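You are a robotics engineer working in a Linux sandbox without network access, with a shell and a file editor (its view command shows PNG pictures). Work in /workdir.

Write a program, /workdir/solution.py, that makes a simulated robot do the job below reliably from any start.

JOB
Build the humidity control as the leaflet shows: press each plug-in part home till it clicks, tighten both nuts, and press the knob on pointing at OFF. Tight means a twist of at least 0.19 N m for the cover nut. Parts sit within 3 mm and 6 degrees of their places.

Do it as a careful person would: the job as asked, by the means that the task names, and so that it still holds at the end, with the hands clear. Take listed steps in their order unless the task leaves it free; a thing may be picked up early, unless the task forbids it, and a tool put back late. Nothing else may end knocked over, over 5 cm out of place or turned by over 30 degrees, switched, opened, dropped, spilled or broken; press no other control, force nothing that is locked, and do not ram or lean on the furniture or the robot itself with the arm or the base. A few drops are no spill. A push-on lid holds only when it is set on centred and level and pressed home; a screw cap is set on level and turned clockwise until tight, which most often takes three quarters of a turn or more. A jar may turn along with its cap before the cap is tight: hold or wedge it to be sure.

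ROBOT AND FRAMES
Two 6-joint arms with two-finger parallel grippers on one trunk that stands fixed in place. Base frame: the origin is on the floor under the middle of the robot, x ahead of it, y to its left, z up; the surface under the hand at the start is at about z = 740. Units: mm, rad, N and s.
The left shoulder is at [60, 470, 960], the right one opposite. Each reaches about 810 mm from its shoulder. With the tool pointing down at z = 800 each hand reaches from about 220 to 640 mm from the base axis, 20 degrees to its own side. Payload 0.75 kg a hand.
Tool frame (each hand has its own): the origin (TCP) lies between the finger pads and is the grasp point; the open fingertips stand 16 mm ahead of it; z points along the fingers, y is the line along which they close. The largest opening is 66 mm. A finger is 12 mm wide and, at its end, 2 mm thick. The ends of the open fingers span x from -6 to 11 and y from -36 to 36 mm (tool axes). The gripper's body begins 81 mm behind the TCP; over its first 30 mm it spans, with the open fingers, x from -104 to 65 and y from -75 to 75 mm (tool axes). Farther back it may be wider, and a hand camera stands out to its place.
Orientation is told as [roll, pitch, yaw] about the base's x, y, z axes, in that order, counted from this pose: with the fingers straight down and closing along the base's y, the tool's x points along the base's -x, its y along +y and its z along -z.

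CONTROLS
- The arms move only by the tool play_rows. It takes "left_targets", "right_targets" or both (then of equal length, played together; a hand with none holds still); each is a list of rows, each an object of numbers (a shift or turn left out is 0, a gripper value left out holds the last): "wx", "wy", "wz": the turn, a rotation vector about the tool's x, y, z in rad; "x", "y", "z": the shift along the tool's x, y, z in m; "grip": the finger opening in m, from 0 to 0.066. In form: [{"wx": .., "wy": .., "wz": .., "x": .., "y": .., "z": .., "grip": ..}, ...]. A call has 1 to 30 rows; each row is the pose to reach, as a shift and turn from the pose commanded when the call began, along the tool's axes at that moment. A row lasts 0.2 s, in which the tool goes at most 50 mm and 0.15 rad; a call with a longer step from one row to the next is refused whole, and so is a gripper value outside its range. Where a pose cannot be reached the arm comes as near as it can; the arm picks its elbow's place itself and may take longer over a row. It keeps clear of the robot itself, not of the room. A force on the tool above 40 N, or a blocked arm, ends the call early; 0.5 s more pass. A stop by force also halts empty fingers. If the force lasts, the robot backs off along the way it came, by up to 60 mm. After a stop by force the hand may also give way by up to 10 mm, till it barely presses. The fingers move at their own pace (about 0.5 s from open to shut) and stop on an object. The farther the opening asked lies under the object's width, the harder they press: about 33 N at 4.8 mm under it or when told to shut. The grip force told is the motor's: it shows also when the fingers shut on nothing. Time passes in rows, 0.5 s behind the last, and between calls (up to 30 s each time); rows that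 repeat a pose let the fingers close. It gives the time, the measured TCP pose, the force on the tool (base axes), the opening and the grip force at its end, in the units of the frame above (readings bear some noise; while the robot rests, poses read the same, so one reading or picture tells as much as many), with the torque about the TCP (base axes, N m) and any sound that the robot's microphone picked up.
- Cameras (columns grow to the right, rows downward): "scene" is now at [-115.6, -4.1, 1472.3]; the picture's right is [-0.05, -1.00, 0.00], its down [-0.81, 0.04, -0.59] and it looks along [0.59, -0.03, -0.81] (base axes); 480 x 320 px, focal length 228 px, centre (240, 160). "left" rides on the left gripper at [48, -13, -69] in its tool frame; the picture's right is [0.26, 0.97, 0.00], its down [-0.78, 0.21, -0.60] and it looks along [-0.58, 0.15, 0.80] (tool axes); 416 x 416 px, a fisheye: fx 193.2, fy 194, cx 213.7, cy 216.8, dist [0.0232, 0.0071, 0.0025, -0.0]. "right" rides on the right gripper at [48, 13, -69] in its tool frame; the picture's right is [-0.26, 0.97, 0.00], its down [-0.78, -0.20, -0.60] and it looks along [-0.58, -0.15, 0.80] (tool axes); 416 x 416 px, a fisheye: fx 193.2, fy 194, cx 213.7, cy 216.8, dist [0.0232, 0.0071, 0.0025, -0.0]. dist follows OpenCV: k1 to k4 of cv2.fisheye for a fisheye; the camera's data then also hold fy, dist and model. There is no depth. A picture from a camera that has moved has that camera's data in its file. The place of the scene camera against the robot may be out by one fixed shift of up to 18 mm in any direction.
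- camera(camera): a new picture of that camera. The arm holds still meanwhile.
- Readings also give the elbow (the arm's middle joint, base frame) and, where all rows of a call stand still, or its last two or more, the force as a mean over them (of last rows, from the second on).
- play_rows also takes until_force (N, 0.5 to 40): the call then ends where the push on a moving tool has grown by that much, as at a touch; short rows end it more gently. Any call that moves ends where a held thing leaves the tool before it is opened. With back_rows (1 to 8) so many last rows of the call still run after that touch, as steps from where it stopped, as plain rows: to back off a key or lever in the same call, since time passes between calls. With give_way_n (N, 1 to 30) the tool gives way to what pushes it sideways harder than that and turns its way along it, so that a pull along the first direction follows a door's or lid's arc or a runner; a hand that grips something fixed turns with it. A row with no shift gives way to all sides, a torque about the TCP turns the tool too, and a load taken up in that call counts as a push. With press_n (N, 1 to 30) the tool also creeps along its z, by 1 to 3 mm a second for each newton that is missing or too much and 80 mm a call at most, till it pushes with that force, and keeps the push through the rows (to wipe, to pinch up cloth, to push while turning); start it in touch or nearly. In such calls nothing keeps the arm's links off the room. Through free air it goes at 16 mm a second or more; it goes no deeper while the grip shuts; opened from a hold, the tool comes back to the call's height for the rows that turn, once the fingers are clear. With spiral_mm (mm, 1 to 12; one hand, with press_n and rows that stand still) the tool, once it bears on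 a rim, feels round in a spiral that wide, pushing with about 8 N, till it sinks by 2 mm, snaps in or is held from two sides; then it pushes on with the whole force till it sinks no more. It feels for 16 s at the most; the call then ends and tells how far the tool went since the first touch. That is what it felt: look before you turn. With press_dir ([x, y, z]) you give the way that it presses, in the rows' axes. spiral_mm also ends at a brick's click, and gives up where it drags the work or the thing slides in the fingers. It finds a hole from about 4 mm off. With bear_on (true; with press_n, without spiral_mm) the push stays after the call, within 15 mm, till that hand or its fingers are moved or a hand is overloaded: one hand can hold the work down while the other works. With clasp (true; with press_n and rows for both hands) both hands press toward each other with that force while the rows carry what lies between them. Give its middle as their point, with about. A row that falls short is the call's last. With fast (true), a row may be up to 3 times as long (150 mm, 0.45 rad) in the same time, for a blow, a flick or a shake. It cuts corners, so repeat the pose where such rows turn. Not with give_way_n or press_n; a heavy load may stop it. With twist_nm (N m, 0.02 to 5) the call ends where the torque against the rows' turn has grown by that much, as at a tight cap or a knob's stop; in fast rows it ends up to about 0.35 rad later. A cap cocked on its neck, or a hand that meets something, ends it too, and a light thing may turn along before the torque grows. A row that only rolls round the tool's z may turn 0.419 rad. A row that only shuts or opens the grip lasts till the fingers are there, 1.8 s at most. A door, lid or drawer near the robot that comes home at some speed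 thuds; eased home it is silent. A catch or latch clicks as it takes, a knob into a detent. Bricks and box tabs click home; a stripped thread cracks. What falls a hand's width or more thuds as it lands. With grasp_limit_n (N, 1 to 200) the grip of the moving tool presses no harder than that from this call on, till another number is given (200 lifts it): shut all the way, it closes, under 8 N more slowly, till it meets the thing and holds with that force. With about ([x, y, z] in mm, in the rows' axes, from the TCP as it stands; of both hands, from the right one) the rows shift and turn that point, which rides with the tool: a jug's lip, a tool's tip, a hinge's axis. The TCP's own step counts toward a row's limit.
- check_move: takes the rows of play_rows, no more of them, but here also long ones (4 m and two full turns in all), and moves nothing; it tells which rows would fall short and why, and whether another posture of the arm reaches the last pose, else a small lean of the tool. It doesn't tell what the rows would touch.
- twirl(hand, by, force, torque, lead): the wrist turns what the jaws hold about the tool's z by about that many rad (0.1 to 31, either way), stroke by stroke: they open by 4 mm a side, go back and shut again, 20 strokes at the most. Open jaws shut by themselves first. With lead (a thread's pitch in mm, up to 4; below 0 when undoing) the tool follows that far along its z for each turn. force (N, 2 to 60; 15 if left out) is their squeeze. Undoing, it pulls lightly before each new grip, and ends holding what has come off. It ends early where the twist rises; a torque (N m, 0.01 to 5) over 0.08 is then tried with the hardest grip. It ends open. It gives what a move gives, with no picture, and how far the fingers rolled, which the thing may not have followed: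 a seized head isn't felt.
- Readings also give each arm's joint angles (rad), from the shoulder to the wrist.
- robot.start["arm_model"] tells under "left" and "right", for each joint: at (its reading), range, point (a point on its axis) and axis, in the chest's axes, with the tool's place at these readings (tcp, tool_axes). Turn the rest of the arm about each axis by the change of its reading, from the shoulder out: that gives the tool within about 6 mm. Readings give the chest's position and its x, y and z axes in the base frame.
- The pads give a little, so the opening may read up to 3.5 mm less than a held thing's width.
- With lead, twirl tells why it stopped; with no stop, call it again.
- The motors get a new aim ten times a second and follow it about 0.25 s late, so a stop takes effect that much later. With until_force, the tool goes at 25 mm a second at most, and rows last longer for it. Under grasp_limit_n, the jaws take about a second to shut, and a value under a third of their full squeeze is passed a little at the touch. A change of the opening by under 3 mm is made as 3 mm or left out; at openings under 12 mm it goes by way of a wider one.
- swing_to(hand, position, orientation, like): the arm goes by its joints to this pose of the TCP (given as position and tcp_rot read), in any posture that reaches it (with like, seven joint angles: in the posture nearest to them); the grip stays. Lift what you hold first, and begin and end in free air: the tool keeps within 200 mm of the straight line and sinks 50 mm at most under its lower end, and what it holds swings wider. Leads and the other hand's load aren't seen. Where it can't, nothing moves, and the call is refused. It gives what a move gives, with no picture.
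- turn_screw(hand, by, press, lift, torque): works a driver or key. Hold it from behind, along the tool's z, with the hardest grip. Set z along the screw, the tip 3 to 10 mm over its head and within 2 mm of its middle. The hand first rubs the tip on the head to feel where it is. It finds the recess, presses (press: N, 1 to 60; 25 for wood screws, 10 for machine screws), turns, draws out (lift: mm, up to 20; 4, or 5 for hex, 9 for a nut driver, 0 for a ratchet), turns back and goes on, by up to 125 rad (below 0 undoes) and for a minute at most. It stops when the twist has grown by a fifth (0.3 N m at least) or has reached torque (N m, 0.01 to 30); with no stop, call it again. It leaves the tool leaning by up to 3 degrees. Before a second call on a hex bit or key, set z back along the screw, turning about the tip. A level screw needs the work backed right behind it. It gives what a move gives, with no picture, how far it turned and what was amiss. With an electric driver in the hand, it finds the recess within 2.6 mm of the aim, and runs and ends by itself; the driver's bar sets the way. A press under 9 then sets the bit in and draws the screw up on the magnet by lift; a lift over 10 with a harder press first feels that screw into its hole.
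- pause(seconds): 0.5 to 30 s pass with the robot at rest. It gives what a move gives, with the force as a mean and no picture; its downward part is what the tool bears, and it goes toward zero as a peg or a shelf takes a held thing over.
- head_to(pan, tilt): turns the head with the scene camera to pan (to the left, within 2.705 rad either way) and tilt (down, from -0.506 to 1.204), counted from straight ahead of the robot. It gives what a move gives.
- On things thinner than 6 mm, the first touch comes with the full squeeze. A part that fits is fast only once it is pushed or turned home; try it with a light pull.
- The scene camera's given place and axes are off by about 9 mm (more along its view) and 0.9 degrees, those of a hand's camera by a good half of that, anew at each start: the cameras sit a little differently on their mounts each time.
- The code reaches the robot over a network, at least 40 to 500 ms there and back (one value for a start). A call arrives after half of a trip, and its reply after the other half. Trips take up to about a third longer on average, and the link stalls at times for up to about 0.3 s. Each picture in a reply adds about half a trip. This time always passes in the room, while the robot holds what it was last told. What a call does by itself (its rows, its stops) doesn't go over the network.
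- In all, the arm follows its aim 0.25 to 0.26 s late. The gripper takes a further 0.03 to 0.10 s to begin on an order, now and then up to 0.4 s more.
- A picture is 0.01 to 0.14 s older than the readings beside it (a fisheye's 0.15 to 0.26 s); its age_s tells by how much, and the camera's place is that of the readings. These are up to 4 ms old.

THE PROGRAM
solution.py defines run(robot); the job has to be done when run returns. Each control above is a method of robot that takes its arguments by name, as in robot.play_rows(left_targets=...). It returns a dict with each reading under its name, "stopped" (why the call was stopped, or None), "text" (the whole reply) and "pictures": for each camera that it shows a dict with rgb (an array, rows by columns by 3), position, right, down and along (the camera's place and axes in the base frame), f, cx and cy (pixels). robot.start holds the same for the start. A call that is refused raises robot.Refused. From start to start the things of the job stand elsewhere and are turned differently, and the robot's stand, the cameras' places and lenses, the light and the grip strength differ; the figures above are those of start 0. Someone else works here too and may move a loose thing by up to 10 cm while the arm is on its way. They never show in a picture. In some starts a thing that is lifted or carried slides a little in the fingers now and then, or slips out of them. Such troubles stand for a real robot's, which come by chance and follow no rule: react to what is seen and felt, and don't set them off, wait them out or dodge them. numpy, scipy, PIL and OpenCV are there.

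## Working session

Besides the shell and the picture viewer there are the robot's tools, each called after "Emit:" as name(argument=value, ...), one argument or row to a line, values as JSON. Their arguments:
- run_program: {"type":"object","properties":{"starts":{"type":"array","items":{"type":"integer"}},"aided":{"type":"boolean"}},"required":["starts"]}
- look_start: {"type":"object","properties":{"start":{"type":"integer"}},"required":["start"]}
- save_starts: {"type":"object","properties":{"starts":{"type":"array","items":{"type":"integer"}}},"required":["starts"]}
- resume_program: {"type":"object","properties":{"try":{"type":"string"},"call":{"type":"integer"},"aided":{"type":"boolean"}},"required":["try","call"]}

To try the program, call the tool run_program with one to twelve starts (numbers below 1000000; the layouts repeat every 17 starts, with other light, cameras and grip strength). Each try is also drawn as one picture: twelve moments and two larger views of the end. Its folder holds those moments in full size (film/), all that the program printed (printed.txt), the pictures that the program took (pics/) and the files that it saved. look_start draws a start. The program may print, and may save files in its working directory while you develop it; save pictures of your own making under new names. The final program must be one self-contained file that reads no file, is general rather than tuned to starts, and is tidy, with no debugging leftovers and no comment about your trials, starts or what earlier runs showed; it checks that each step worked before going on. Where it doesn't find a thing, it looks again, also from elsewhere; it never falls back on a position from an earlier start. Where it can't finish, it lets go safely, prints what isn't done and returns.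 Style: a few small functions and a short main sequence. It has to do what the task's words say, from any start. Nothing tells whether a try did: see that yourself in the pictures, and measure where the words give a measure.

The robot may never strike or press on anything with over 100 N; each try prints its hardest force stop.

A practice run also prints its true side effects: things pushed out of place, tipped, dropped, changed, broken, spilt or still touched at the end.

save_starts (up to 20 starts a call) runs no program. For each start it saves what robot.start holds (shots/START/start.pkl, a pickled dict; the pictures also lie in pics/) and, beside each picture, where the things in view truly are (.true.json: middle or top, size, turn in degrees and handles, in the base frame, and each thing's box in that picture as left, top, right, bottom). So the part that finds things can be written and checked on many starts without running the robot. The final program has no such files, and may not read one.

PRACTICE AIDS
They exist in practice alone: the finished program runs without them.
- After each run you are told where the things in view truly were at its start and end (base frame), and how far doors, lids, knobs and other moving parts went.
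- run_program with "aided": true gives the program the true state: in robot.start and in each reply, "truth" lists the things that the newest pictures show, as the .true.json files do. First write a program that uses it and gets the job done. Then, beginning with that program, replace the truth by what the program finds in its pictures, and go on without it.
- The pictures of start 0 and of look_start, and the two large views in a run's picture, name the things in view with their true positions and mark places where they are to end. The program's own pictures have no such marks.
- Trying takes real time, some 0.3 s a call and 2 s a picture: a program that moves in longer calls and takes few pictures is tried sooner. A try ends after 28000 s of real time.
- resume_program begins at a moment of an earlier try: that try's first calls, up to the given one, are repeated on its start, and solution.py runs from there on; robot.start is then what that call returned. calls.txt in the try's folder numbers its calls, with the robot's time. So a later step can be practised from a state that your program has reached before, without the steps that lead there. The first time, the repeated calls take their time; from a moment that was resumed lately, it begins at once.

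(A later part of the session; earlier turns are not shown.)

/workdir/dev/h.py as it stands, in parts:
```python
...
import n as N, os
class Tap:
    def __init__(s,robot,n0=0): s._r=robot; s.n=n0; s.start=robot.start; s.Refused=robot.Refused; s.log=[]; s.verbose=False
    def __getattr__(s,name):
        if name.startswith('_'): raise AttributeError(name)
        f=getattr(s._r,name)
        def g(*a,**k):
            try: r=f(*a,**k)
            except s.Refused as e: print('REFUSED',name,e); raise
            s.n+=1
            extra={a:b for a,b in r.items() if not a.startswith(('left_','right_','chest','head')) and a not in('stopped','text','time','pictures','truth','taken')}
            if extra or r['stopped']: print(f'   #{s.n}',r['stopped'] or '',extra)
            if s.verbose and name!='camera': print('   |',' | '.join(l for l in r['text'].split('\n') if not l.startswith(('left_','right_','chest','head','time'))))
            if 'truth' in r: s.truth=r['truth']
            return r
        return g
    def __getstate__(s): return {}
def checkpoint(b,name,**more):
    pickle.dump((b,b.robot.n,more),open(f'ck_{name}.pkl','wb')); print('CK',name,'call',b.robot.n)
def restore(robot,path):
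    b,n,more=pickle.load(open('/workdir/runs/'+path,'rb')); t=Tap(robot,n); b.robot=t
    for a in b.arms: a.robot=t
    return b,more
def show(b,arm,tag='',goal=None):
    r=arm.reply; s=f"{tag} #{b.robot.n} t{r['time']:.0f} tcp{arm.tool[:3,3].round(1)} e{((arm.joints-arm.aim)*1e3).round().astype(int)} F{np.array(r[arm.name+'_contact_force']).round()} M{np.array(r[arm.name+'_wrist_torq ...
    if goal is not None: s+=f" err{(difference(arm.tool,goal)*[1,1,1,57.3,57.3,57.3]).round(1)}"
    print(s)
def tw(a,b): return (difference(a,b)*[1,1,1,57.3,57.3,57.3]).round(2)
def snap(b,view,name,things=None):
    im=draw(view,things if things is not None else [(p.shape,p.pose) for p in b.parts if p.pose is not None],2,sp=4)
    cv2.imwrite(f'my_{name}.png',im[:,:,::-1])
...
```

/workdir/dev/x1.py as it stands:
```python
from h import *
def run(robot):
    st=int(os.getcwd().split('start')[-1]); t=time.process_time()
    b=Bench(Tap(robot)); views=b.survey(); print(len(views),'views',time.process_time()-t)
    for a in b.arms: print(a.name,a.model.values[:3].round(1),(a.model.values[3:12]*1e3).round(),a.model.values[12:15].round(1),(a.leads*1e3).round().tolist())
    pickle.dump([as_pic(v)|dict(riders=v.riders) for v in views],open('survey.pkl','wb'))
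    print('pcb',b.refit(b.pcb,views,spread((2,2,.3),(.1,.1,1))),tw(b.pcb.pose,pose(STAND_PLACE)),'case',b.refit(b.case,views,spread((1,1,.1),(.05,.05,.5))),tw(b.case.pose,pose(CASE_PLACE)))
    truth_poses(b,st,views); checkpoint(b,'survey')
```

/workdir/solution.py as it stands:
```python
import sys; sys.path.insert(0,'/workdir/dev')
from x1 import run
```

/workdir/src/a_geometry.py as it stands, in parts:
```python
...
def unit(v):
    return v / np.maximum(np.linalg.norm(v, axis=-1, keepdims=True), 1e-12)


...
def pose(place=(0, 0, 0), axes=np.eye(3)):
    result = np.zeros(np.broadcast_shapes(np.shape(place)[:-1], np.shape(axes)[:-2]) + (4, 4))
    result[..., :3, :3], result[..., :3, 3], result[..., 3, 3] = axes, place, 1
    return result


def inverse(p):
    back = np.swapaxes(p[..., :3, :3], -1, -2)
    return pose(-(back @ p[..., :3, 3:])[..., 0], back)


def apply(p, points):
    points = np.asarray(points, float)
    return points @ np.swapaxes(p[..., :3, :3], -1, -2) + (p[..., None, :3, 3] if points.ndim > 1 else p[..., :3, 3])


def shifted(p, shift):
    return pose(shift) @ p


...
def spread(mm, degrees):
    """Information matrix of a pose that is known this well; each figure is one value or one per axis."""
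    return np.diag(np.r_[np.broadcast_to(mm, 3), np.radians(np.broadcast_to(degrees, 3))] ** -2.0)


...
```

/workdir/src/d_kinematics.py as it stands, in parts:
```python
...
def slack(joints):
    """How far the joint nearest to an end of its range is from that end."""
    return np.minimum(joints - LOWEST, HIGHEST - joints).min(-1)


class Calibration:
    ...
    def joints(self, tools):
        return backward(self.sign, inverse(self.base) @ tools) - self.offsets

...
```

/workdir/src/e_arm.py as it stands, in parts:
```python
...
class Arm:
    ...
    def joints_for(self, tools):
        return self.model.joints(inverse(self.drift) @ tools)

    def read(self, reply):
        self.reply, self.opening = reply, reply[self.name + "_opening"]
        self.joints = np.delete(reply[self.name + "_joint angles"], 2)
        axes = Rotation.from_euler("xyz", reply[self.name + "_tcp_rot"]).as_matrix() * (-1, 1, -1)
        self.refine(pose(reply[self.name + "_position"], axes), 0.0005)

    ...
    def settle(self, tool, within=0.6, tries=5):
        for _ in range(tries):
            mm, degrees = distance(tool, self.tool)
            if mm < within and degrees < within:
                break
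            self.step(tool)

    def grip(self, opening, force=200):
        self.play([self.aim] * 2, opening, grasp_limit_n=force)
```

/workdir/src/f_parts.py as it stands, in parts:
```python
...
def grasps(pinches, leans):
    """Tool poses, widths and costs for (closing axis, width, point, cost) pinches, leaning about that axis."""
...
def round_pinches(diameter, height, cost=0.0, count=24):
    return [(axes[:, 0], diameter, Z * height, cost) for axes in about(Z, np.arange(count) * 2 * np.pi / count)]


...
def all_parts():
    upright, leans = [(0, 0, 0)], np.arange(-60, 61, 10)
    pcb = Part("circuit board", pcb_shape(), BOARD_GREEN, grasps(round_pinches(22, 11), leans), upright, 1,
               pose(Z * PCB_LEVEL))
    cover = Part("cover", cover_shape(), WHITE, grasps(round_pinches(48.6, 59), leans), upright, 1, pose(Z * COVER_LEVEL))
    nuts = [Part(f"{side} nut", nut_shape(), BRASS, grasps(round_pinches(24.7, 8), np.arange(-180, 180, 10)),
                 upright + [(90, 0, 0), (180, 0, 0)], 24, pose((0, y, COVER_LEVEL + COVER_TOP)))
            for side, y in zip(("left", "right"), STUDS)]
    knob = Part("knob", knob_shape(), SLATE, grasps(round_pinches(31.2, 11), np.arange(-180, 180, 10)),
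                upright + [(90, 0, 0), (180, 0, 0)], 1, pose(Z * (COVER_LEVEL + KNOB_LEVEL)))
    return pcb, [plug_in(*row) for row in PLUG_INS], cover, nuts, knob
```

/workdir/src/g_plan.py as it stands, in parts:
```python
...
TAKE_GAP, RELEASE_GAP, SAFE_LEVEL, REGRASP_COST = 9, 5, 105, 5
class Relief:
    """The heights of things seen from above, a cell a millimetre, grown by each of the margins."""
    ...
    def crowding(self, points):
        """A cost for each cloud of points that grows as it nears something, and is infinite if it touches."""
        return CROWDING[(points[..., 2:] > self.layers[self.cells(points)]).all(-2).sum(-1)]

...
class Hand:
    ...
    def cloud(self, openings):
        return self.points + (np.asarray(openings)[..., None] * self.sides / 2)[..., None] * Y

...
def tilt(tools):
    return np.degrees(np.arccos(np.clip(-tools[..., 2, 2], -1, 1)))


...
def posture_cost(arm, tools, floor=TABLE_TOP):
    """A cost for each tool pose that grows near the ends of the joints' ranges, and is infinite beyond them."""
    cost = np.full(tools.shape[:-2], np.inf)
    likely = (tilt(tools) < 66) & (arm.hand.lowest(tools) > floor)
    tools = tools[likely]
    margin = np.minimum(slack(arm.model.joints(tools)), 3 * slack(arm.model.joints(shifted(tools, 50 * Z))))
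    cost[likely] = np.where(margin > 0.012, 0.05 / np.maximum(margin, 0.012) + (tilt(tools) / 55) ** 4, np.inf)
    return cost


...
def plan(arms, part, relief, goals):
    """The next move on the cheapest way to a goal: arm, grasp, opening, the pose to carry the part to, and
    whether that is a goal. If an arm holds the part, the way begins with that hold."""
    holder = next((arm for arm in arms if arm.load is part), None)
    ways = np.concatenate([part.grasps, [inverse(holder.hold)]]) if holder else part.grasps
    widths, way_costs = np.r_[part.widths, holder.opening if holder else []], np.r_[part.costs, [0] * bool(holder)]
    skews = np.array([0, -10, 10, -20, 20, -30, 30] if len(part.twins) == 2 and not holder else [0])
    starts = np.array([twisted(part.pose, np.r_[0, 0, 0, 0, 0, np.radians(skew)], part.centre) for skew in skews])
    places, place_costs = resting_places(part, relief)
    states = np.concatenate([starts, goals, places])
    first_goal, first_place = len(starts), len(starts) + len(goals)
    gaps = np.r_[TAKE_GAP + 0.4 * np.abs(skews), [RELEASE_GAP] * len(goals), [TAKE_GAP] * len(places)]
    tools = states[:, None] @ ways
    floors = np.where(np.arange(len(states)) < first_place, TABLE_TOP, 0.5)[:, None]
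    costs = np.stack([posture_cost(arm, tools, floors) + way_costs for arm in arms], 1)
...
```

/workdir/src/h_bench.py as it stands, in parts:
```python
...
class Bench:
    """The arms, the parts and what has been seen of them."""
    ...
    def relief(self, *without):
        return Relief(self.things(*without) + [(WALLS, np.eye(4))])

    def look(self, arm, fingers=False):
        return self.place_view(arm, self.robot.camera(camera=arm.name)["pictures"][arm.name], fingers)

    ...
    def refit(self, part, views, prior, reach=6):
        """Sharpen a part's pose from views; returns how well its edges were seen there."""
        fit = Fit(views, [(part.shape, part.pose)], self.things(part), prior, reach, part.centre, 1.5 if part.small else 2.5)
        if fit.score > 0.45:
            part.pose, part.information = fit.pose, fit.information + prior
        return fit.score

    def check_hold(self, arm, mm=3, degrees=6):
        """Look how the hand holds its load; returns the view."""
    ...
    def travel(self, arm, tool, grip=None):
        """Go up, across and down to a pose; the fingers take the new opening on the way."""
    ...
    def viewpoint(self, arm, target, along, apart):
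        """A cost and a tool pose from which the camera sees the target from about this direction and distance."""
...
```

```bash
cd /workdir; python - <<'E'
s=open('src/g_plan.py').read()
s=s.replace("(tilt(tools) < 66)","(tilt(tools) < 81)")
s=s.replace("""    skews = np.array(""","""    if not part.small and not holder:
        own = Relief([(part.shape, np.eye(4))])
        way_costs = way_costs + [own.crowding(apply(way, arms[0].hand.cloud(width + TAKE_GAP))) for way, width in zip(ways, widths)]
    skews = np.array(""")
open('src/g_plan.py','w').write(s)
s=open('src/f_parts.py').read()
s=s.replace("np.arange(-60, 61, 10)","np.arange(-80, 81, 5)")
s=s.replace("grasps(round_pinches(22, 11), leans), upright, 1,\n               pose(Z * PCB_LEVEL))","\n               grasps(round_pinches(22, 11) + round_pinches(6, 55, 1), leans), upright, 1, pose(Z * PCB_LEVEL))").replace("BOARD_GREEN, \n","BOARD_GREEN,\n")
open('src/f_parts.py','w').write(s)
E
cd dev; cat > t29.py <<'E'
from h import *
class R: 
    Refused=Exception
for st in (0,2,5,7,8,15):
    r=R(); r.start=pickle.load(open(f'../shots/{st}/start.pkl','rb')); b=Bench(r)
    t=time.time(); rel=b.relief(b.pcb); a,g,o,to,ok=plan(b.arms,b.pcb,rel,(b.case.pose@b.pcb.seat)[None]); print(st,round(time.time()-t,1),a.name,g[:3,3].round(),g[:3,2].round(2),g[2,0].round(2),tilt(g),o,ok,slack(a.model.joints(to@g)))
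E
python t29.py
```

```text
0 1.9 left [-2.  8. 22.] [ 0.09 -0.33 -0.94] 0.34 20.00000000000001 31.0 True 0.2540698114135249
2 1.7 left [-6.  6. 23.] [ 0.54 -0.54 -0.64] -0.77 50.00000000000001 31.0 True 0.07835705469262488
5 1.5 left [-3.  3. 24.] [ 0.41 -0.41 -0.82] -0.57 34.999999999999986 31.0 True 0.0998953216373406
7 1.5 left [-5.  9. 21.] [ 0.25 -0.43 -0.87] 0.5 29.99999999999998 31.0 True 0.20117735741862308
8 1.7 left [-2.  4. 24.] [ 0.29 -0.5  -0.82] -0.57 34.999999999999986 31.0 True 0.1092391389937799
15 1.4 left [-7. 12. 59.] [ 0.43 -0.75 -0.5 ] 0.87 59.999999999999986 15.0 True 0.02587720655348269
```

Emit:
run_program(
  starts=[8,5,15,10],
)

```text
start 8: the program ran to its end; ended at 80 s after 46 calls; force stops 0; side effects: none; picture: runs/008_start8/film.png
truly, at the start (base frame, mm): circuit board middle [540.0, 195.0, 796.0], turned -90.0 degrees; control cover middle [526.0, -391.0, 783.0], turned 94.0 degrees; plug-in relay middle [413.0, 163.0, 763.0], turned -70.0 degrees; plug-in relay middle [331.0, 53.0, 763.0], turned 56.0 degrees; purple fuse middle [375.0, 85.0, 764.0], turned -90.0 degrees; red fuse middle [642.0, 200.0, 750.0], turned 24.0 degrees; humidity sensor middle [411.0, 41.0, 759.0], turned 115.0 degrees; green terminal plug middle [321.0, -239.0, 758.0], turned -80.0 degrees; orange terminal plug middle [399.0, -156.0, 758.0], turned -101.0 degrees; blue terminal plug middle [313.0, -330.0, 758.0], turned 33.0 degrees; grey terminal plug middle [375.0, -200.0, 765.0], turned -90.0 degrees; cover nut middle [415.0, -385.0, 758.0], turned -90.0 degrees; cover nut middle [304.0, -451.0, 752.0], turned 116.0 degrees; control knob middle [398.0, -55.0, 762.0], turned -54.0 degrees; control kit board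 middle [470.0, -60.0, 750.0], turned -90.0 degrees; control case middle [515.0, -60.0, 787.0], turned -90.0 degrees
truly, at the end (base frame, mm): circuit board middle [540.0, 195.0, 796.0], turned -90.0 degrees; control cover middle [526.0, -391.0, 783.0], turned 94.0 degrees; plug-in relay middle [413.0, 163.0, 763.0], turned -70.0 degrees; plug-in relay middle [331.0, 53.0, 763.0], turned 56.0 degrees; purple fuse middle [375.0, 85.0, 764.0], turned -90.0 degrees; humidity sensor middle [411.0, 41.0, 759.0], turned 115.0 degrees; green terminal plug middle [321.0, -239.0, 758.0], turned -80.0 degrees; orange terminal plug middle [399.0, -156.0, 758.0], turned -101.0 degrees; blue terminal plug middle [313.0, -330.0, 758.0], turned 33.0 degrees; grey terminal plug middle [375.0, -200.0, 765.0], turned -90.0 degrees; cover nut middle [415.0, -385.0, 758.0], turned -90.0 degrees; cover nut middle [304.0, -451.0, 752.0], turned 116.0 degrees; control knob middle [398.0, -55.0, 762.0], turned -54.0 degrees; control kit board middle [470.0, -60.0, 750.0], turned -90.0 degrees; control case middle [515.0, -60.0, 787.0], turned -90.0 degrees; humidity control leaflet middle [805.0, -86.0, 873.0], turned -88.0 degrees
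 tool's z of": [5.411, -0.698]}
   #18  {"left joints allow a turn about the tool's z of": [5.585, -0.349]}
   #19  {"left joints allow a turn about the tool's z of": [5.585, -0.349]}
   #21  {"left joints allow a turn about the tool's z of": [5.061, -0.873]}
   #22  {"left joints allow a turn about the tool's z of": [5.061, -0.873]}
   #24  {"left joints allow a turn about the tool's z of": [5.061, -0.873]}
   #25  {"left joints allow a turn about the tool's z of": [2.967, -2.967]}
   #26  {"right joints allow a turn about the tool's z of": [2.967, -2.967]}
   #27  {"right joints allow a turn about the tool's z of": [2.967, -2.967]}
   #29  {"right joints allow a turn about the tool's z of": [2.618, -3.316]}
   #30  {"right joints allow a turn about the tool's z of": [2.618, -3.316]}
   #32  {"right joints allow a turn about the tool's z of": [2.094, -4.014]}
   #33  {"right joints allow a turn about the tool's z of": [2.094, -4.014]}
   #35  {"right joints allow a turn about the tool's z of": [1.92, -4.189]}
   #36  {"right joints allow a turn about the tool's z of": [1.92, -4.189]}
   #38  {"right joints allow a turn about the tool's z of": [1.047, -4.887]}
   #39  {"right joints allow a turn about the tool's z of": [1.047, -4.887]}
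   #41  {"right joints allow a turn about the tool's z of": [0.524, -5.585]}
   #42  {"right joints allow a turn about the tool's z of": [0.524, -5.585]}
   #44  {"right joints allow a turn about the tool's z of": [1.047, -4.887]}
   #45  {"right joints allow a turn about the tool's z of": [1.047, -4.887]}
14 views 3.920193585
left [ 7.7 13.1 -1.6] [ -5.   3.   6.  -2.  -1.  -3.  24.   3. -37.] [-0.2 -4.3 -3.4] [[2.0, -16.0, -12.0, -26.0, -6.0, -11.0], [4.0, 12.0, 11.0, 4.0, 6.0, 23.0]]
right [-9.2 21.3 -3.8] [ -4.  -6.  18.   4.  10. -15. -83. -14.  58.] [ 6.1 -3.8 -9.2] [[-3.0, -14.0, 0.0, -11.0, -4.0, -19.0], [3.0, 1.0, 7.0, 22.0, -0.0, 14.0]]
pcb 0.6939267866889032 [ 0.08  0.02  0.19 -0.01  0.01  0.02] case 0.7678053246293818 [-0.02  0.1  -0.03 -0.01 -0.    0.06]
cover 0.89 3 [ 0.2 -0.1 -0. ]; red fuse 0.71 4 [-2.  -0.4 -1.9]; purple fuse 0.81 4 [-0.  -0.3  0.4]; sensor 0.76 4 [-0.1 -0.5 -0.4]; first relay 0.78 4 [-0.3 -0.8 -0.7]; second relay 0.71 4 [-0.2 -0.2  0.1]; green plug 0.84 4 [ 0.3 -0.3  0.3]; orange plug 0.79 4 [0.4 0.6 0.6]; blue plug 0.87 4 [-0.2 -0.1  0.5]; grey plug 0.8 4 [-0.   0.2 -0.2]; left nut 0.75 4 [ 0.2 -0.1  0.7]; right nut 0.78 4 [ 0.4 -0.1 -0.4]; knob 0.84 4 [-0.1  0.  -1. ]; 
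CK survey call 46

start 5: the program ran to its end; ended at 94 s after 46 calls; force stops 0; side effects: none; picture: runs/008_start5/film.png
truly, at the start (base frame, mm): circuit board middle [590.0, 245.0, 796.0], turned -90.0 degrees; control cover middle [613.0, -366.0, 782.0], turned 160.0 degrees; plug-in relay middle [464.0, 283.0, 763.0], turned 63.0 degrees; plug-in relay middle [329.0, 239.0, 754.0], turned 173.0 degrees; purple fuse middle [410.0, 104.0, 756.0], turned -159.0 degrees; red fuse middle [616.0, 119.0, 756.0], turned 19.0 degrees; humidity sensor middle [467.0, 87.0, 759.0], turned 30.0 degrees; green terminal plug middle [350.0, -171.0, 753.0], turned -169.0 degrees; orange terminal plug middle [425.0, -90.0, 765.0], turned -90.0 degrees; blue terminal plug middle [399.0, -246.0, 758.0], turned 145.0 degrees; grey terminal plug middle [425.0, -150.0, 765.0], turned -90.0 degrees; cover nut middle [465.0, -335.0, 758.0], turned -90.0 degrees; cover nut middle [418.0, -365.0, 758.0], turned 75.0 degrees; control knob middle [443.0, 22.0, 762.0], turned 106.0 degrees; control kit board middle [520.0, -10.0, 750.0], turned -90.0 degrees; control case middle [565.0, -10.0, 787.0], turned -90.0 degrees
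truly, at the end (base frame, mm): circuit board middle [590.0, 245.0, 796.0], turned -90.0 degrees; control cover middle [613.0, -366.0, 782.0], turned 160.0 degrees; plug-in relay middle [464.0, 283.0, 763.0], turned 63.0 degrees; plug-in relay middle [329.0, 239.0, 754.0], turned 173.0 degrees; purple fuse middle [410.0, 104.0, 756.0], turned -159.0 degrees; red fuse middle [616.0, 119.0, 756.0], turned 19.0 degrees; humidity sensor middle [467.0, 87.0, 759.0], turned 30.0 degrees; green terminal plug middle [350.0, -171.0, 753.0], turned -169.0 degrees; orange terminal plug middle [425.0, -90.0, 765.0], turned -90.0 degrees; blue terminal plug middle [399.0, -246.0, 758.0], turned 145.0 degrees; grey terminal plug middle [425.0, -150.0, 765.0], turned -90.0 degrees; cover nut middle [465.0, -335.0, 758.0], turned -90.0 degrees; cover nut middle [418.0, -365.0, 758.0], turned 75.0 degrees; control knob middle [443.0, 22.0, 762.0], turned 106.0 degrees; control kit board middle [520.0, -10.0, 750.0], turned -90.0 degrees; control case middle [565.0, -10.0, 787.0], turned -90.0 degrees
w a turn about the tool's z of": [5.061, -0.873]}
   #18  {"left joints allow a turn about the tool's z of": [5.76, -0.349]}
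   #19  {"left joints allow a turn about the tool's z of": [5.76, -0.349]}
   #21  {"left joints allow a turn about the tool's z of": [4.887, -1.047]}
   #22  {"left joints allow a turn about the tool's z of": [4.887, -1.047]}
   #24  {"left joints allow a turn about the tool's z of": [4.887, -1.047]}
   #25  {"left joints allow a turn about the tool's z of": [2.967, -2.967]}
   #26  {"right joints allow a turn about the tool's z of": [2.967, -2.967]}
   #27  {"right joints allow a turn about the tool's z of": [2.967, -2.967]}
   #29  {"right joints allow a turn about the tool's z of": [2.443, -3.491]}
   #30  {"right joints allow a turn about the tool's z of": [2.443, -3.491]}
   #32  {"right joints allow a turn about the tool's z of": [1.745, -4.189]}
   #33  {"right joints allow a turn about the tool's z of": [1.745, -4.189]}
   #35  {"right joints allow a turn about the tool's z of": [1.745, -4.363]}
   #36  {"right joints allow a turn about the tool's z of": [1.745, -4.363]}
   #38  {"right joints allow a turn about the tool's z of": [0.873, -5.061]}
   #39  {"right joints allow a turn about the tool's z of": [0.873, -5.061]}
   #41  {"right joints allow a turn about the tool's z of": [0.349, -5.76]}
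   #42  {"right joints allow a turn about the tool's z of": [0.349, -5.76]}
   #44  {"right joints allow a turn about the tool's z of": [1.047, -4.887]}
   #45  {"right joints allow a turn about the tool's z of": [1.047, -4.887]}
14 views 6.73495728
left [ 4.9 28.6 -1. ] [ -8.   4.  16.  -4.  -3.  -3.  57. -32.  57.] [ 0.1 -0.2  0.4] [[-3.0, -9.0, -17.0, -18.0, -15.0, -9.0], [5.0, 3.0, 19.0, 4.0, 9.0, 26.0]]
right [ 2.4 20.  -2.5] [-3. -2. -1.  1.  4. -7. -4. -7.  8.] [ 2.  -1.6  9.3] [[-3.0, -17.0, -13.0, -21.0, -12.0, 1.0], [3.0, -0.0, 14.0, 4.0, 12.0, 10.0]]
pcb 0.6513827927500542 [ 0.1   0.03  0.19 -0.01  0.01  0.06] case 0.7329770617507751 [-0.06  0.13 -0.03 -0.01 -0.    0.06]
cover 0.83 4 [0.8 0.5 0. ]; red fuse 0.72 4 [ 0.3  0.6 -0.9]; purple fuse 0.73 4 [0.4 0.2 0.6]; sensor 0.7 4 [-0.2 -0.2 -0.4]; first relay 0.79 4 [ 0.3 -0.2 -0.9]; second relay 0.83 4 [-0.3  0.7 -0.2]; green plug 0.49 4 [ 1.1  0.6 -1.8]; orange plug 0.7 4 [0.  0.2 0.7]; blue plug 0.88 4 [-0.3 -0.1  0.5]; grey plug 0.75 4 [ 0.1  0.2 -0.1]; left nut 0.76 4 [-0.  -0.2  0.8]; right nut 0.74 4 [-0.3  0.2  1.4]; knob 0.85 4 [-0.1 -0.1 -1.1]; 
CK survey call 46

start 15: the program ran to its end; ended at 76 s after 46 calls; force stops 0; side effects: none; picture: runs/008_start15/film.png
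truly, at the start (base frame, mm): circuit board middle [590.0, 145.0, 796.0], turned -90.0 degrees; control cover middle [590.0, -365.0, 783.0], turned -90.0 degrees; plug-in relay middle [496.0, 176.0, 763.0], turned 116.0 degrees; plug-in relay middle [496.0, 287.0, 757.0], turned 112.0 degrees; purple fuse middle [548.0, 25.0, 756.0], turned -134.0 degrees; red fuse middle [657.0, -58.0, 756.0], turned 9.0 degrees; humidity sensor middle [473.0, 10.0, 759.0], turned 58.0 degrees; green terminal plug middle [401.0, -334.0, 758.0], turned 111.0 degrees; orange terminal plug middle [381.0, -179.0, 758.0], turned -132.0 degrees; blue terminal plug middle [451.0, -352.0, 758.0], turned -4.0 degrees; grey terminal plug middle [381.0, -256.0, 758.0], turned 19.0 degrees; cover nut middle [465.0, -402.0, 758.0], turned 127.0 degrees; cover nut middle [438.0, -477.0, 758.0], turned 162.0 degrees; control knob middle [425.0, -110.0, 762.0], turned -20.0 degrees; control kit board middle [520.0, -110.0, 750.0], turned -90.0 degrees; control case middle [565.0, -110.0, 787.0], turned -90.0 degrees
truly, at the end (base frame, mm): circuit board middle [590.0, 145.0, 796.0], turned -90.0 degrees; control cover middle [590.0, -365.0, 783.0], turned -90.0 degrees; plug-in relay middle [496.0, 176.0, 763.0], turned 116.0 degrees; plug-in relay middle [496.0, 287.0, 757.0], turned 112.0 degrees; purple fuse middle [548.0, 25.0, 756.0], turned -134.0 degrees; red fuse middle [657.0, -58.0, 756.0], turned 9.0 degrees; humidity sensor middle [473.0, 10.0, 759.0], turned 58.0 degrees; green terminal plug middle [401.0, -334.0, 758.0], turned 111.0 degrees; orange terminal plug middle [381.0, -179.0, 758.0], turned -132.0 degrees; blue terminal plug middle [451.0, -352.0, 758.0], turned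 -4.0 degrees; grey terminal plug middle [381.0, -256.0, 758.0], turned 19.0 degrees; cover nut middle [465.0, -402.0, 758.0], turned 127.0 degrees; cover nut middle [438.0, -477.0, 758.0], turned 162.0 degrees; control knob middle [425.0, -110.0, 762.0], turned -20.0 degrees; control kit board middle [520.0, -110.0, 750.0], turned -90.0 degrees; control case middle [565.0, -110.0, 787.0], turned -90.0 degrees
 about the tool's z of": [5.411, -0.524]}
   #18  {"left joints allow a turn about the tool's z of": [5.585, -0.349]}
   #19  {"left joints allow a turn about the tool's z of": [5.585, -0.349]}
   #21  {"left joints allow a turn about the tool's z of": [4.538, -1.396]}
   #22  {"left joints allow a turn about the tool's z of": [4.538, -1.396]}
   #24  {"left joints allow a turn about the tool's z of": [4.538, -1.396]}
   #25  {"left joints allow a turn about the tool's z of": [2.967, -2.967]}
   #26  {"right joints allow a turn about the tool's z of": [3.142, -2.793]}
   #27  {"right joints allow a turn about the tool's z of": [3.142, -2.793]}
   #29  {"right joints allow a turn about the tool's z of": [2.618, -3.316]}
   #30  {"right joints allow a turn about the tool's z of": [2.618, -3.316]}
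   #32  {"right joints allow a turn about the tool's z of": [1.92, -4.014]}
   #33  {"right joints allow a turn about the tool's z of": [1.92, -4.014]}
   #35  {"right joints allow a turn about the tool's z of": [2.094, -3.84]}
   #36  {"right joints allow a turn about the tool's z of": [2.094, -3.84]}
   #38  {"right joints allow a turn about the tool's z of": [1.047, -4.887]}
   #39  {"right joints allow a turn about the tool's z of": [1.047, -4.887]}
   #41  {"right joints allow a turn about the tool's z of": [0.524, -5.411]}
   #42  {"right joints allow a turn about the tool's z of": [0.524, -5.411]}
   #44  {"right joints allow a turn about the tool's z of": [1.222, -4.887]}
   #45  {"right joints allow a turn about the tool's z of": [1.222, -4.887]}
14 views 4.01447872
left [14.2  3.9 -0.4] [-9.  3.  8. -2. -6.  6. 35. 44.  2.] [-6.6  1.6  4.3] [[-1.0, -8.0, -7.0, -28.0, -3.0, -16.0], [2.0, 9.0, 4.0, 12.0, 4.0, 21.0]]
right [-11.8   4.7  -3.3] [ -5.  -5.   8.   2.   5.  -9. -37. -38. -36.] [ 4.3 -1.7 -3.9] [[-1.0, -19.0, -14.0, -6.0, -10.0, -3.0], [2.0, 2.0, 8.0, 0.0, 4.0, 11.0]]
pcb 0.7159749928606631 [ 0.05  0.08  0.28 -0.02  0.    0.05] case 0.7729802607985196 [-0.05  0.12 -0.02 -0.01 -0.    0.01]
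cover 0.87 4 [-0.2 -0.3  0. ]; red fuse 0.76 4 [-0.   0.9 -0.2]; purple fuse 0.76 4 [ 0.3 -0.2 -0.5]; sensor 0.75 4 [-0.2 -0.1 -0.4]; first relay 0.81 4 [-0.3 -0.2 -0.9]; second relay 0.5 4 [ 0.6 -1.5 -2. ]; green plug 0.84 4 [-0.9 -0.2  0.6]; orange plug 0.83 4 [ 0.3 -0.   0.4]; blue plug 0.88 4 [-0.6 -0.5  0.5]; grey plug 0.86 4 [ 0.2 -0.1  0.1]; left nut 0.78 4 [-0.2  0.   0.7]; right nut 0.8 4 [-0.4  0.3  0.6]; knob 0.88 4 [-0.1  0.1 -0.6]; 
CK survey call 46

start 10: the program ran to its end; ended at 79 s after 46 calls; force stops 0; side effects: none; picture: runs/008_start10/film.png
truly, at the start (base frame, mm): circuit board middle [540.0, 245.0, 796.0], turned -90.0 degrees; control cover middle [529.0, -389.0, 783.0], turned 91.0 degrees; plug-in relay middle [430.0, 358.0, 763.0], turned 36.0 degrees; plug-in relay middle [413.0, 227.0, 763.0], turned 86.0 degrees; purple fuse middle [416.0, 58.0, 756.0], turned -54.0 degrees; red fuse middle [295.0, 255.0, 744.0], turned -45.0 degrees; humidity sensor middle [422.0, 105.0, 759.0], turned 57.0 degrees; green terminal plug middle [325.0, -207.0, 758.0], turned 57.0 degrees; orange terminal plug middle [335.0, -64.0, 758.0], turned -67.0 degrees; blue terminal plug middle [375.0, -270.0, 765.0], turned -90.0 degrees; grey terminal plug middle [375.0, -150.0, 765.0], turned -90.0 degrees; cover nut middle [415.0, -335.0, 758.0], turned -90.0 degrees; cover nut middle [300.0, -399.0, 747.0], turned -43.0 degrees; control knob middle [387.0, -3.0, 762.0], turned 75.0 degrees; control kit board middle [470.0, -10.0, 750.0], turned -90.0 degrees; control case middle [515.0, -10.0, 787.0], turned -90.0 degrees
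truly, at the end (base frame, mm): circuit board middle [540.0, 245.0, 796.0], turned -90.0 degrees; control cover middle [529.0, -389.0, 783.0], turned 91.0 degrees; plug-in relay middle [430.0, 358.0, 763.0], turned 36.0 degrees; plug-in relay middle [413.0, 227.0, 763.0], turned 86.0 degrees; purple fuse middle [416.0, 58.0, 756.0], turned -54.0 degrees; red fuse middle [295.0, 255.0, 744.0], turned -45.0 degrees; humidity sensor middle [422.0, 105.0, 759.0], turned 57.0 degrees; green terminal plug middle [325.0, -207.0, 758.0], turned 57.0 degrees; orange terminal plug middle [335.0, -64.0, 758.0], turned -67.0 degrees; blue terminal plug middle [375.0, -270.0, 765.0], turned -90.0 degrees; grey terminal plug middle [375.0, -150.0, 765.0], turned -90.0 degrees; cover nut middle [415.0, -335.0, 758.0], turned -90.0 degrees; cover nut middle [300.0, -399.0, 747.0], turned -43.0 degrees; control knob middle [387.0, -3.0, 762.0], turned 75.0 degrees; control kit board middle [470.0, -10.0, 750.0], turned -90.0 degrees; control case middle [515.0, -10.0, 787.0], turned -90.0 degrees
 joints allow a turn about the tool's z of": [5.061, -0.873]}
   #18  {"left joints allow a turn about the tool's z of": [5.76, -0.175]}
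   #19  {"left joints allow a turn about the tool's z of": [5.76, -0.175]}
   #21  {"left joints allow a turn about the tool's z of": [5.061, -1.047]}
   #22  {"left joints allow a turn about the tool's z of": [5.061, -1.047]}
   #24  {"left joints allow a turn about the tool's z of": [5.061, -1.047]}
   #25  {"left joints allow a turn about the tool's z of": [2.967, -2.967]}
   #26  {"right joints allow a turn about the tool's z of": [2.793, -3.142]}
   #27  {"right joints allow a turn about the tool's z of": [2.793, -3.142]}
   #29  {"right joints allow a turn about the tool's z of": [2.618, -3.491]}
   #30  {"right joints allow a turn about the tool's z of": [2.618, -3.491]}
   #32  {"right joints allow a turn about the tool's z of": [1.92, -4.189]}
   #33  {"right joints allow a turn about the tool's z of": [1.92, -4.014]}
   #35  {"right joints allow a turn about the tool's z of": [1.571, -4.363]}
   #36  {"right joints allow a turn about the tool's z of": [1.571, -4.363]}
   #38  {"right joints allow a turn about the tool's z of": [0.873, -5.061]}
   #39  {"right joints allow a turn about the tool's z of": [0.873, -5.061]}
   #41  {"right joints allow a turn about the tool's z of": [0.175, -5.76]}
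   #42  {"right joints allow a turn about the tool's z of": [0.175, -5.76]}
   #44  {"right joints allow a turn about the tool's z of": [1.047, -4.887]}
   #45  {"right joints allow a turn about the tool's z of": [1.047, -4.887]}
14 views 4.48204888
left [34.8 36.  -0.1] [-6. -4. 11. -6.  1. -2. 48. -2. 30.] [-7.1  6.  -0.6] [[-2.0, -6.0, -2.0, -23.0, 1.0, -13.0], [5.0, 5.0, 5.0, 4.0, -2.0, 28.0]]
right [22.4 31.6 -4.1] [ -3.   3.   4.   1.  -1.  -6. -14. -16.  18.] [ 1.4  0.3 -9.5] [[-1.0, -18.0, -8.0, -20.0, -6.0, -8.0], [2.0, 11.0, 7.0, 4.0, 7.0, 14.0]]
pcb 0.6682700762187291 [0.07 0.03 0.22 0.   0.01 0.06] case 0.7569399530846436 [-0.07  0.01 -0.03 -0.   -0.    0.05]
cover 0.85 4 [-0.  0.  0.]; red fuse 0.67 4 [ 0.2  0.3 -0.1]; purple fuse 0.72 4 [ 0.1 -0.2 -0.2]; sensor 0.77 4 [-0.1 -0.2 -0.7]; first relay 0.81 4 [ 0.  -0.4 -0.5]; second relay 0.71 4 [-0.1  0.2 -0.4]; green plug 0.81 4 [0.  0.3 0.6]; orange plug 0.81 4 [0.1 0.3 0.6]; blue plug 0.74 4 [-0.   0.1  0.4]; grey plug 0.74 4 [-0.   0.3  0.2]; left nut 0.7 4 [ 0.1 -0.1  0.9]; right nut 0.69 4 [-0.2  0.6 -0. ]; knob 0.84 4 [ 0.1 -0.1 -0.5]; 
CK survey call 46
```

```bash
cd /workdir; python - <<'E'
s=open('dev/h.py').read()
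s=s.replace("'truth','taken')}","'truth','taken') and 'allow' not in a}")
s=s.replace("class Tap:","def tofile(): sys.stdout=open('log.txt','w',buffering=1)\nclass Tap:")
s=s.replace("            if 'truth' in r","            if s.verbose and name=='play_rows': show(s.b,[a for a in s.b.arms if a.name+'_targets' in k][0],'    .',raw=r)\n            if 'truth' in r")
s=s.replace("""            if s.verbose and name!='camera': print('   |',' | '.join(l for l in r['text'].split('\\n') if not l.startswith(('left_','right_','chest','head','time'))))\n""","""            odd=[l for l in r['text'].split('\\n') if l and not l.startswith(('left','right','chest','head','time'))]
            if odd and name!='camera': print('   |',' | '.join(odd))\n""")
s=s.replace("            if s.verbose and name=='play_rows': show(s.b,[a for a in s.b.arms if a.name+'_targets' in k][0],'    .',raw=r)\n","")
s+='''
def trace(b):
    old=N.Arm.step
    def step(self,tool,*a,**k):
        q0=self.joints; way=self.joints_for(tool)-q0; old(self,tool,*a,**k)
        print('    step way',(way*1e3).round().astype(int),'miss',((self.joints-q0-way)*1e3).round(1),'err',tw(self.tool,tool).round(1),'leads',(self.leads*1e3).round().astype(int).tolist())
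    N.Arm.step=step
'''
open('dev/h.py','w').write(s)
E
cat > dev/x2.py <<'E'
from h import *
def take(b,arm,part,grasp,opening):
    tool=part.pose@grasp; back=unit(Z-tool[:3,1]*tool[2,1])
    b.travel(arm,shifted(tool,back*30),opening)
    view=b.look(arm); old=part.pose; s=b.refit(part,[view],spread((2,2,.5),(1,1,3))); print('refit',s,tw(part.pose,old),'drift',tw(arm.tool,arm.model.tool(arm.joints))); snap(b,view,'pre'+part.name)
    tool=part.pose@grasp
    for gap in(18,8): arm.step(shifted(tool,back*gap))
    arm.settle(tool); show(b,arm,'at',tool)
    arm.grip(0); show(b,arm,'gripped',tool)
    arm.load,arm.hold=part,inverse(arm.tool)@part.pose; h0=arm.hold
    arm.step(shifted(arm.tool,12*Z)); arm.step(shifted(arm.tool,20*Z)); show(b,arm,'lifted')
    view=b.check_hold(arm); print('hold',view.hold_score,tw(arm.hold,h0),'drift',tw(arm.tool,arm.model.tool(arm.joints))); snap(b,view,'held'+part.name)
def run(robot):
    tofile(); st=int(os.getcwd().split('start')[-1]); b,_=restore(robot,f'008_start{st}/ck_survey.pkl'); trace(b)
    p=b.pcb; goal=b.case.pose@p.seat
    arm,g,o,to,ok=plan(b.arms,p,b.relief(p),goal[None]); take(b,arm,p,g,o); checkpoint(b,'pcbheld')
    b.travel(arm,shifted(goal,74*Z)@inverse(arm.hold))
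    for z in (72,67,60,50,44,36,24,12,4,-1):
        if z>45:
            h0=arm.hold; view=b.check_hold(arm,1,1.5); print('hold',view.hold_score,view.placed,tw(arm.hold,h0),'drift',tw(arm.tool,arm.model.tool(arm.joints))); snap(b,view,f'pcb{z}')
        T=shifted(goal,z*Z)@inverse(arm.hold); arm.settle(T,.5,3); show(b,arm,f'z{z}',T)
    view=b.check_hold(arm,1,1.5); print('pcb at',tw(p.pose,goal)); snap(b,view,'pcbdown')
    arm.grip(o); arm.load=None; arm.step(shifted(arm.tool,30*Z)); view=b.look(arm); print(b.refit(p,[view],spread(1,1)),tw(p.pose,goal)); p.fitted=True
    _,T=b.viewpoint(arm,np.array([70,255,0]),(.4,0,-1),150); b.travel(arm,T); snap(b,b.look(arm),'stand',[])
    checkpoint(b,'pcb')
E
sed -i 's/x1/x2/' solution.py
```

```text
(no output)
```

Emit:
resume_program(
  try="008_start8",
  call=46,
)

```text
start 8: the program ran to its end; ended at 172 s after 61 calls; force stops 0; side effects: none; picture: runs/009_start8/film.png
truly, at the start (base frame, mm): circuit board middle [540.0, 195.0, 796.0], turned -90.0 degrees; control cover middle [526.0, -391.0, 783.0], turned 94.0 degrees; plug-in relay middle [413.0, 163.0, 763.0], turned -70.0 degrees; plug-in relay middle [331.0, 53.0, 763.0], turned 56.0 degrees; purple fuse middle [375.0, 85.0, 764.0], turned -90.0 degrees; red fuse middle [642.0, 200.0, 750.0], turned 24.0 degrees; humidity sensor middle [411.0, 41.0, 759.0], turned 115.0 degrees; green terminal plug middle [321.0, -239.0, 758.0], turned -80.0 degrees; orange terminal plug middle [399.0, -156.0, 758.0], turned -101.0 degrees; blue terminal plug middle [313.0, -330.0, 758.0], turned 33.0 degrees; grey terminal plug middle [375.0, -200.0, 765.0], turned -90.0 degrees; cover nut middle [415.0, -385.0, 758.0], turned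 -90.0 degrees; cover nut middle [304.0, -451.0, 752.0], turned 116.0 degrees; control knob middle [398.0, -55.0, 762.0], turned -54.0 degrees; control kit board middle [470.0, -60.0, 750.0], turned -90.0 degrees; control case middle [515.0, -60.0, 787.0], turned -90.0 degrees
truly, at the end (base frame, mm): circuit board middle [516.0, -61.0, 800.0], turned -90.0 degrees; control cover middle [526.0, -391.0, 783.0], turned 94.0 degrees; plug-in relay middle [413.0, 162.0, 763.0], turned -71.0 degrees; plug-in relay middle [331.0, 53.0, 763.0], turned 56.0 degrees; red fuse middle [642.0, 200.0, 750.0], turned 24.0 degrees; humidity sensor middle [411.0, 41.0, 759.0], turned 115.0 degrees; green terminal plug middle [321.0, -240.0, 758.0], turned -80.0 degrees; orange terminal plug middle [399.0, -156.0, 758.0], turned -101.0 degrees; blue terminal plug middle [313.0, -330.0, 758.0], turned 33.0 degrees; grey terminal plug middle [375.0, -200.0, 765.0], turned -90.0 degrees; cover nut middle [304.0, -451.0, 752.0], turned 116.0 degrees; control knob middle [398.0, -55.0, 762.0], turned -54.0 degrees; control case middle [516.0, -61.0, 787.0], turned -90.0 degrees; control kit board middle [470.0, -60.0, 750.0], turned -90.0 degrees; humidity control leaflet middle [805.0, -86.0, 873.0], turned -88.0 degrees
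```

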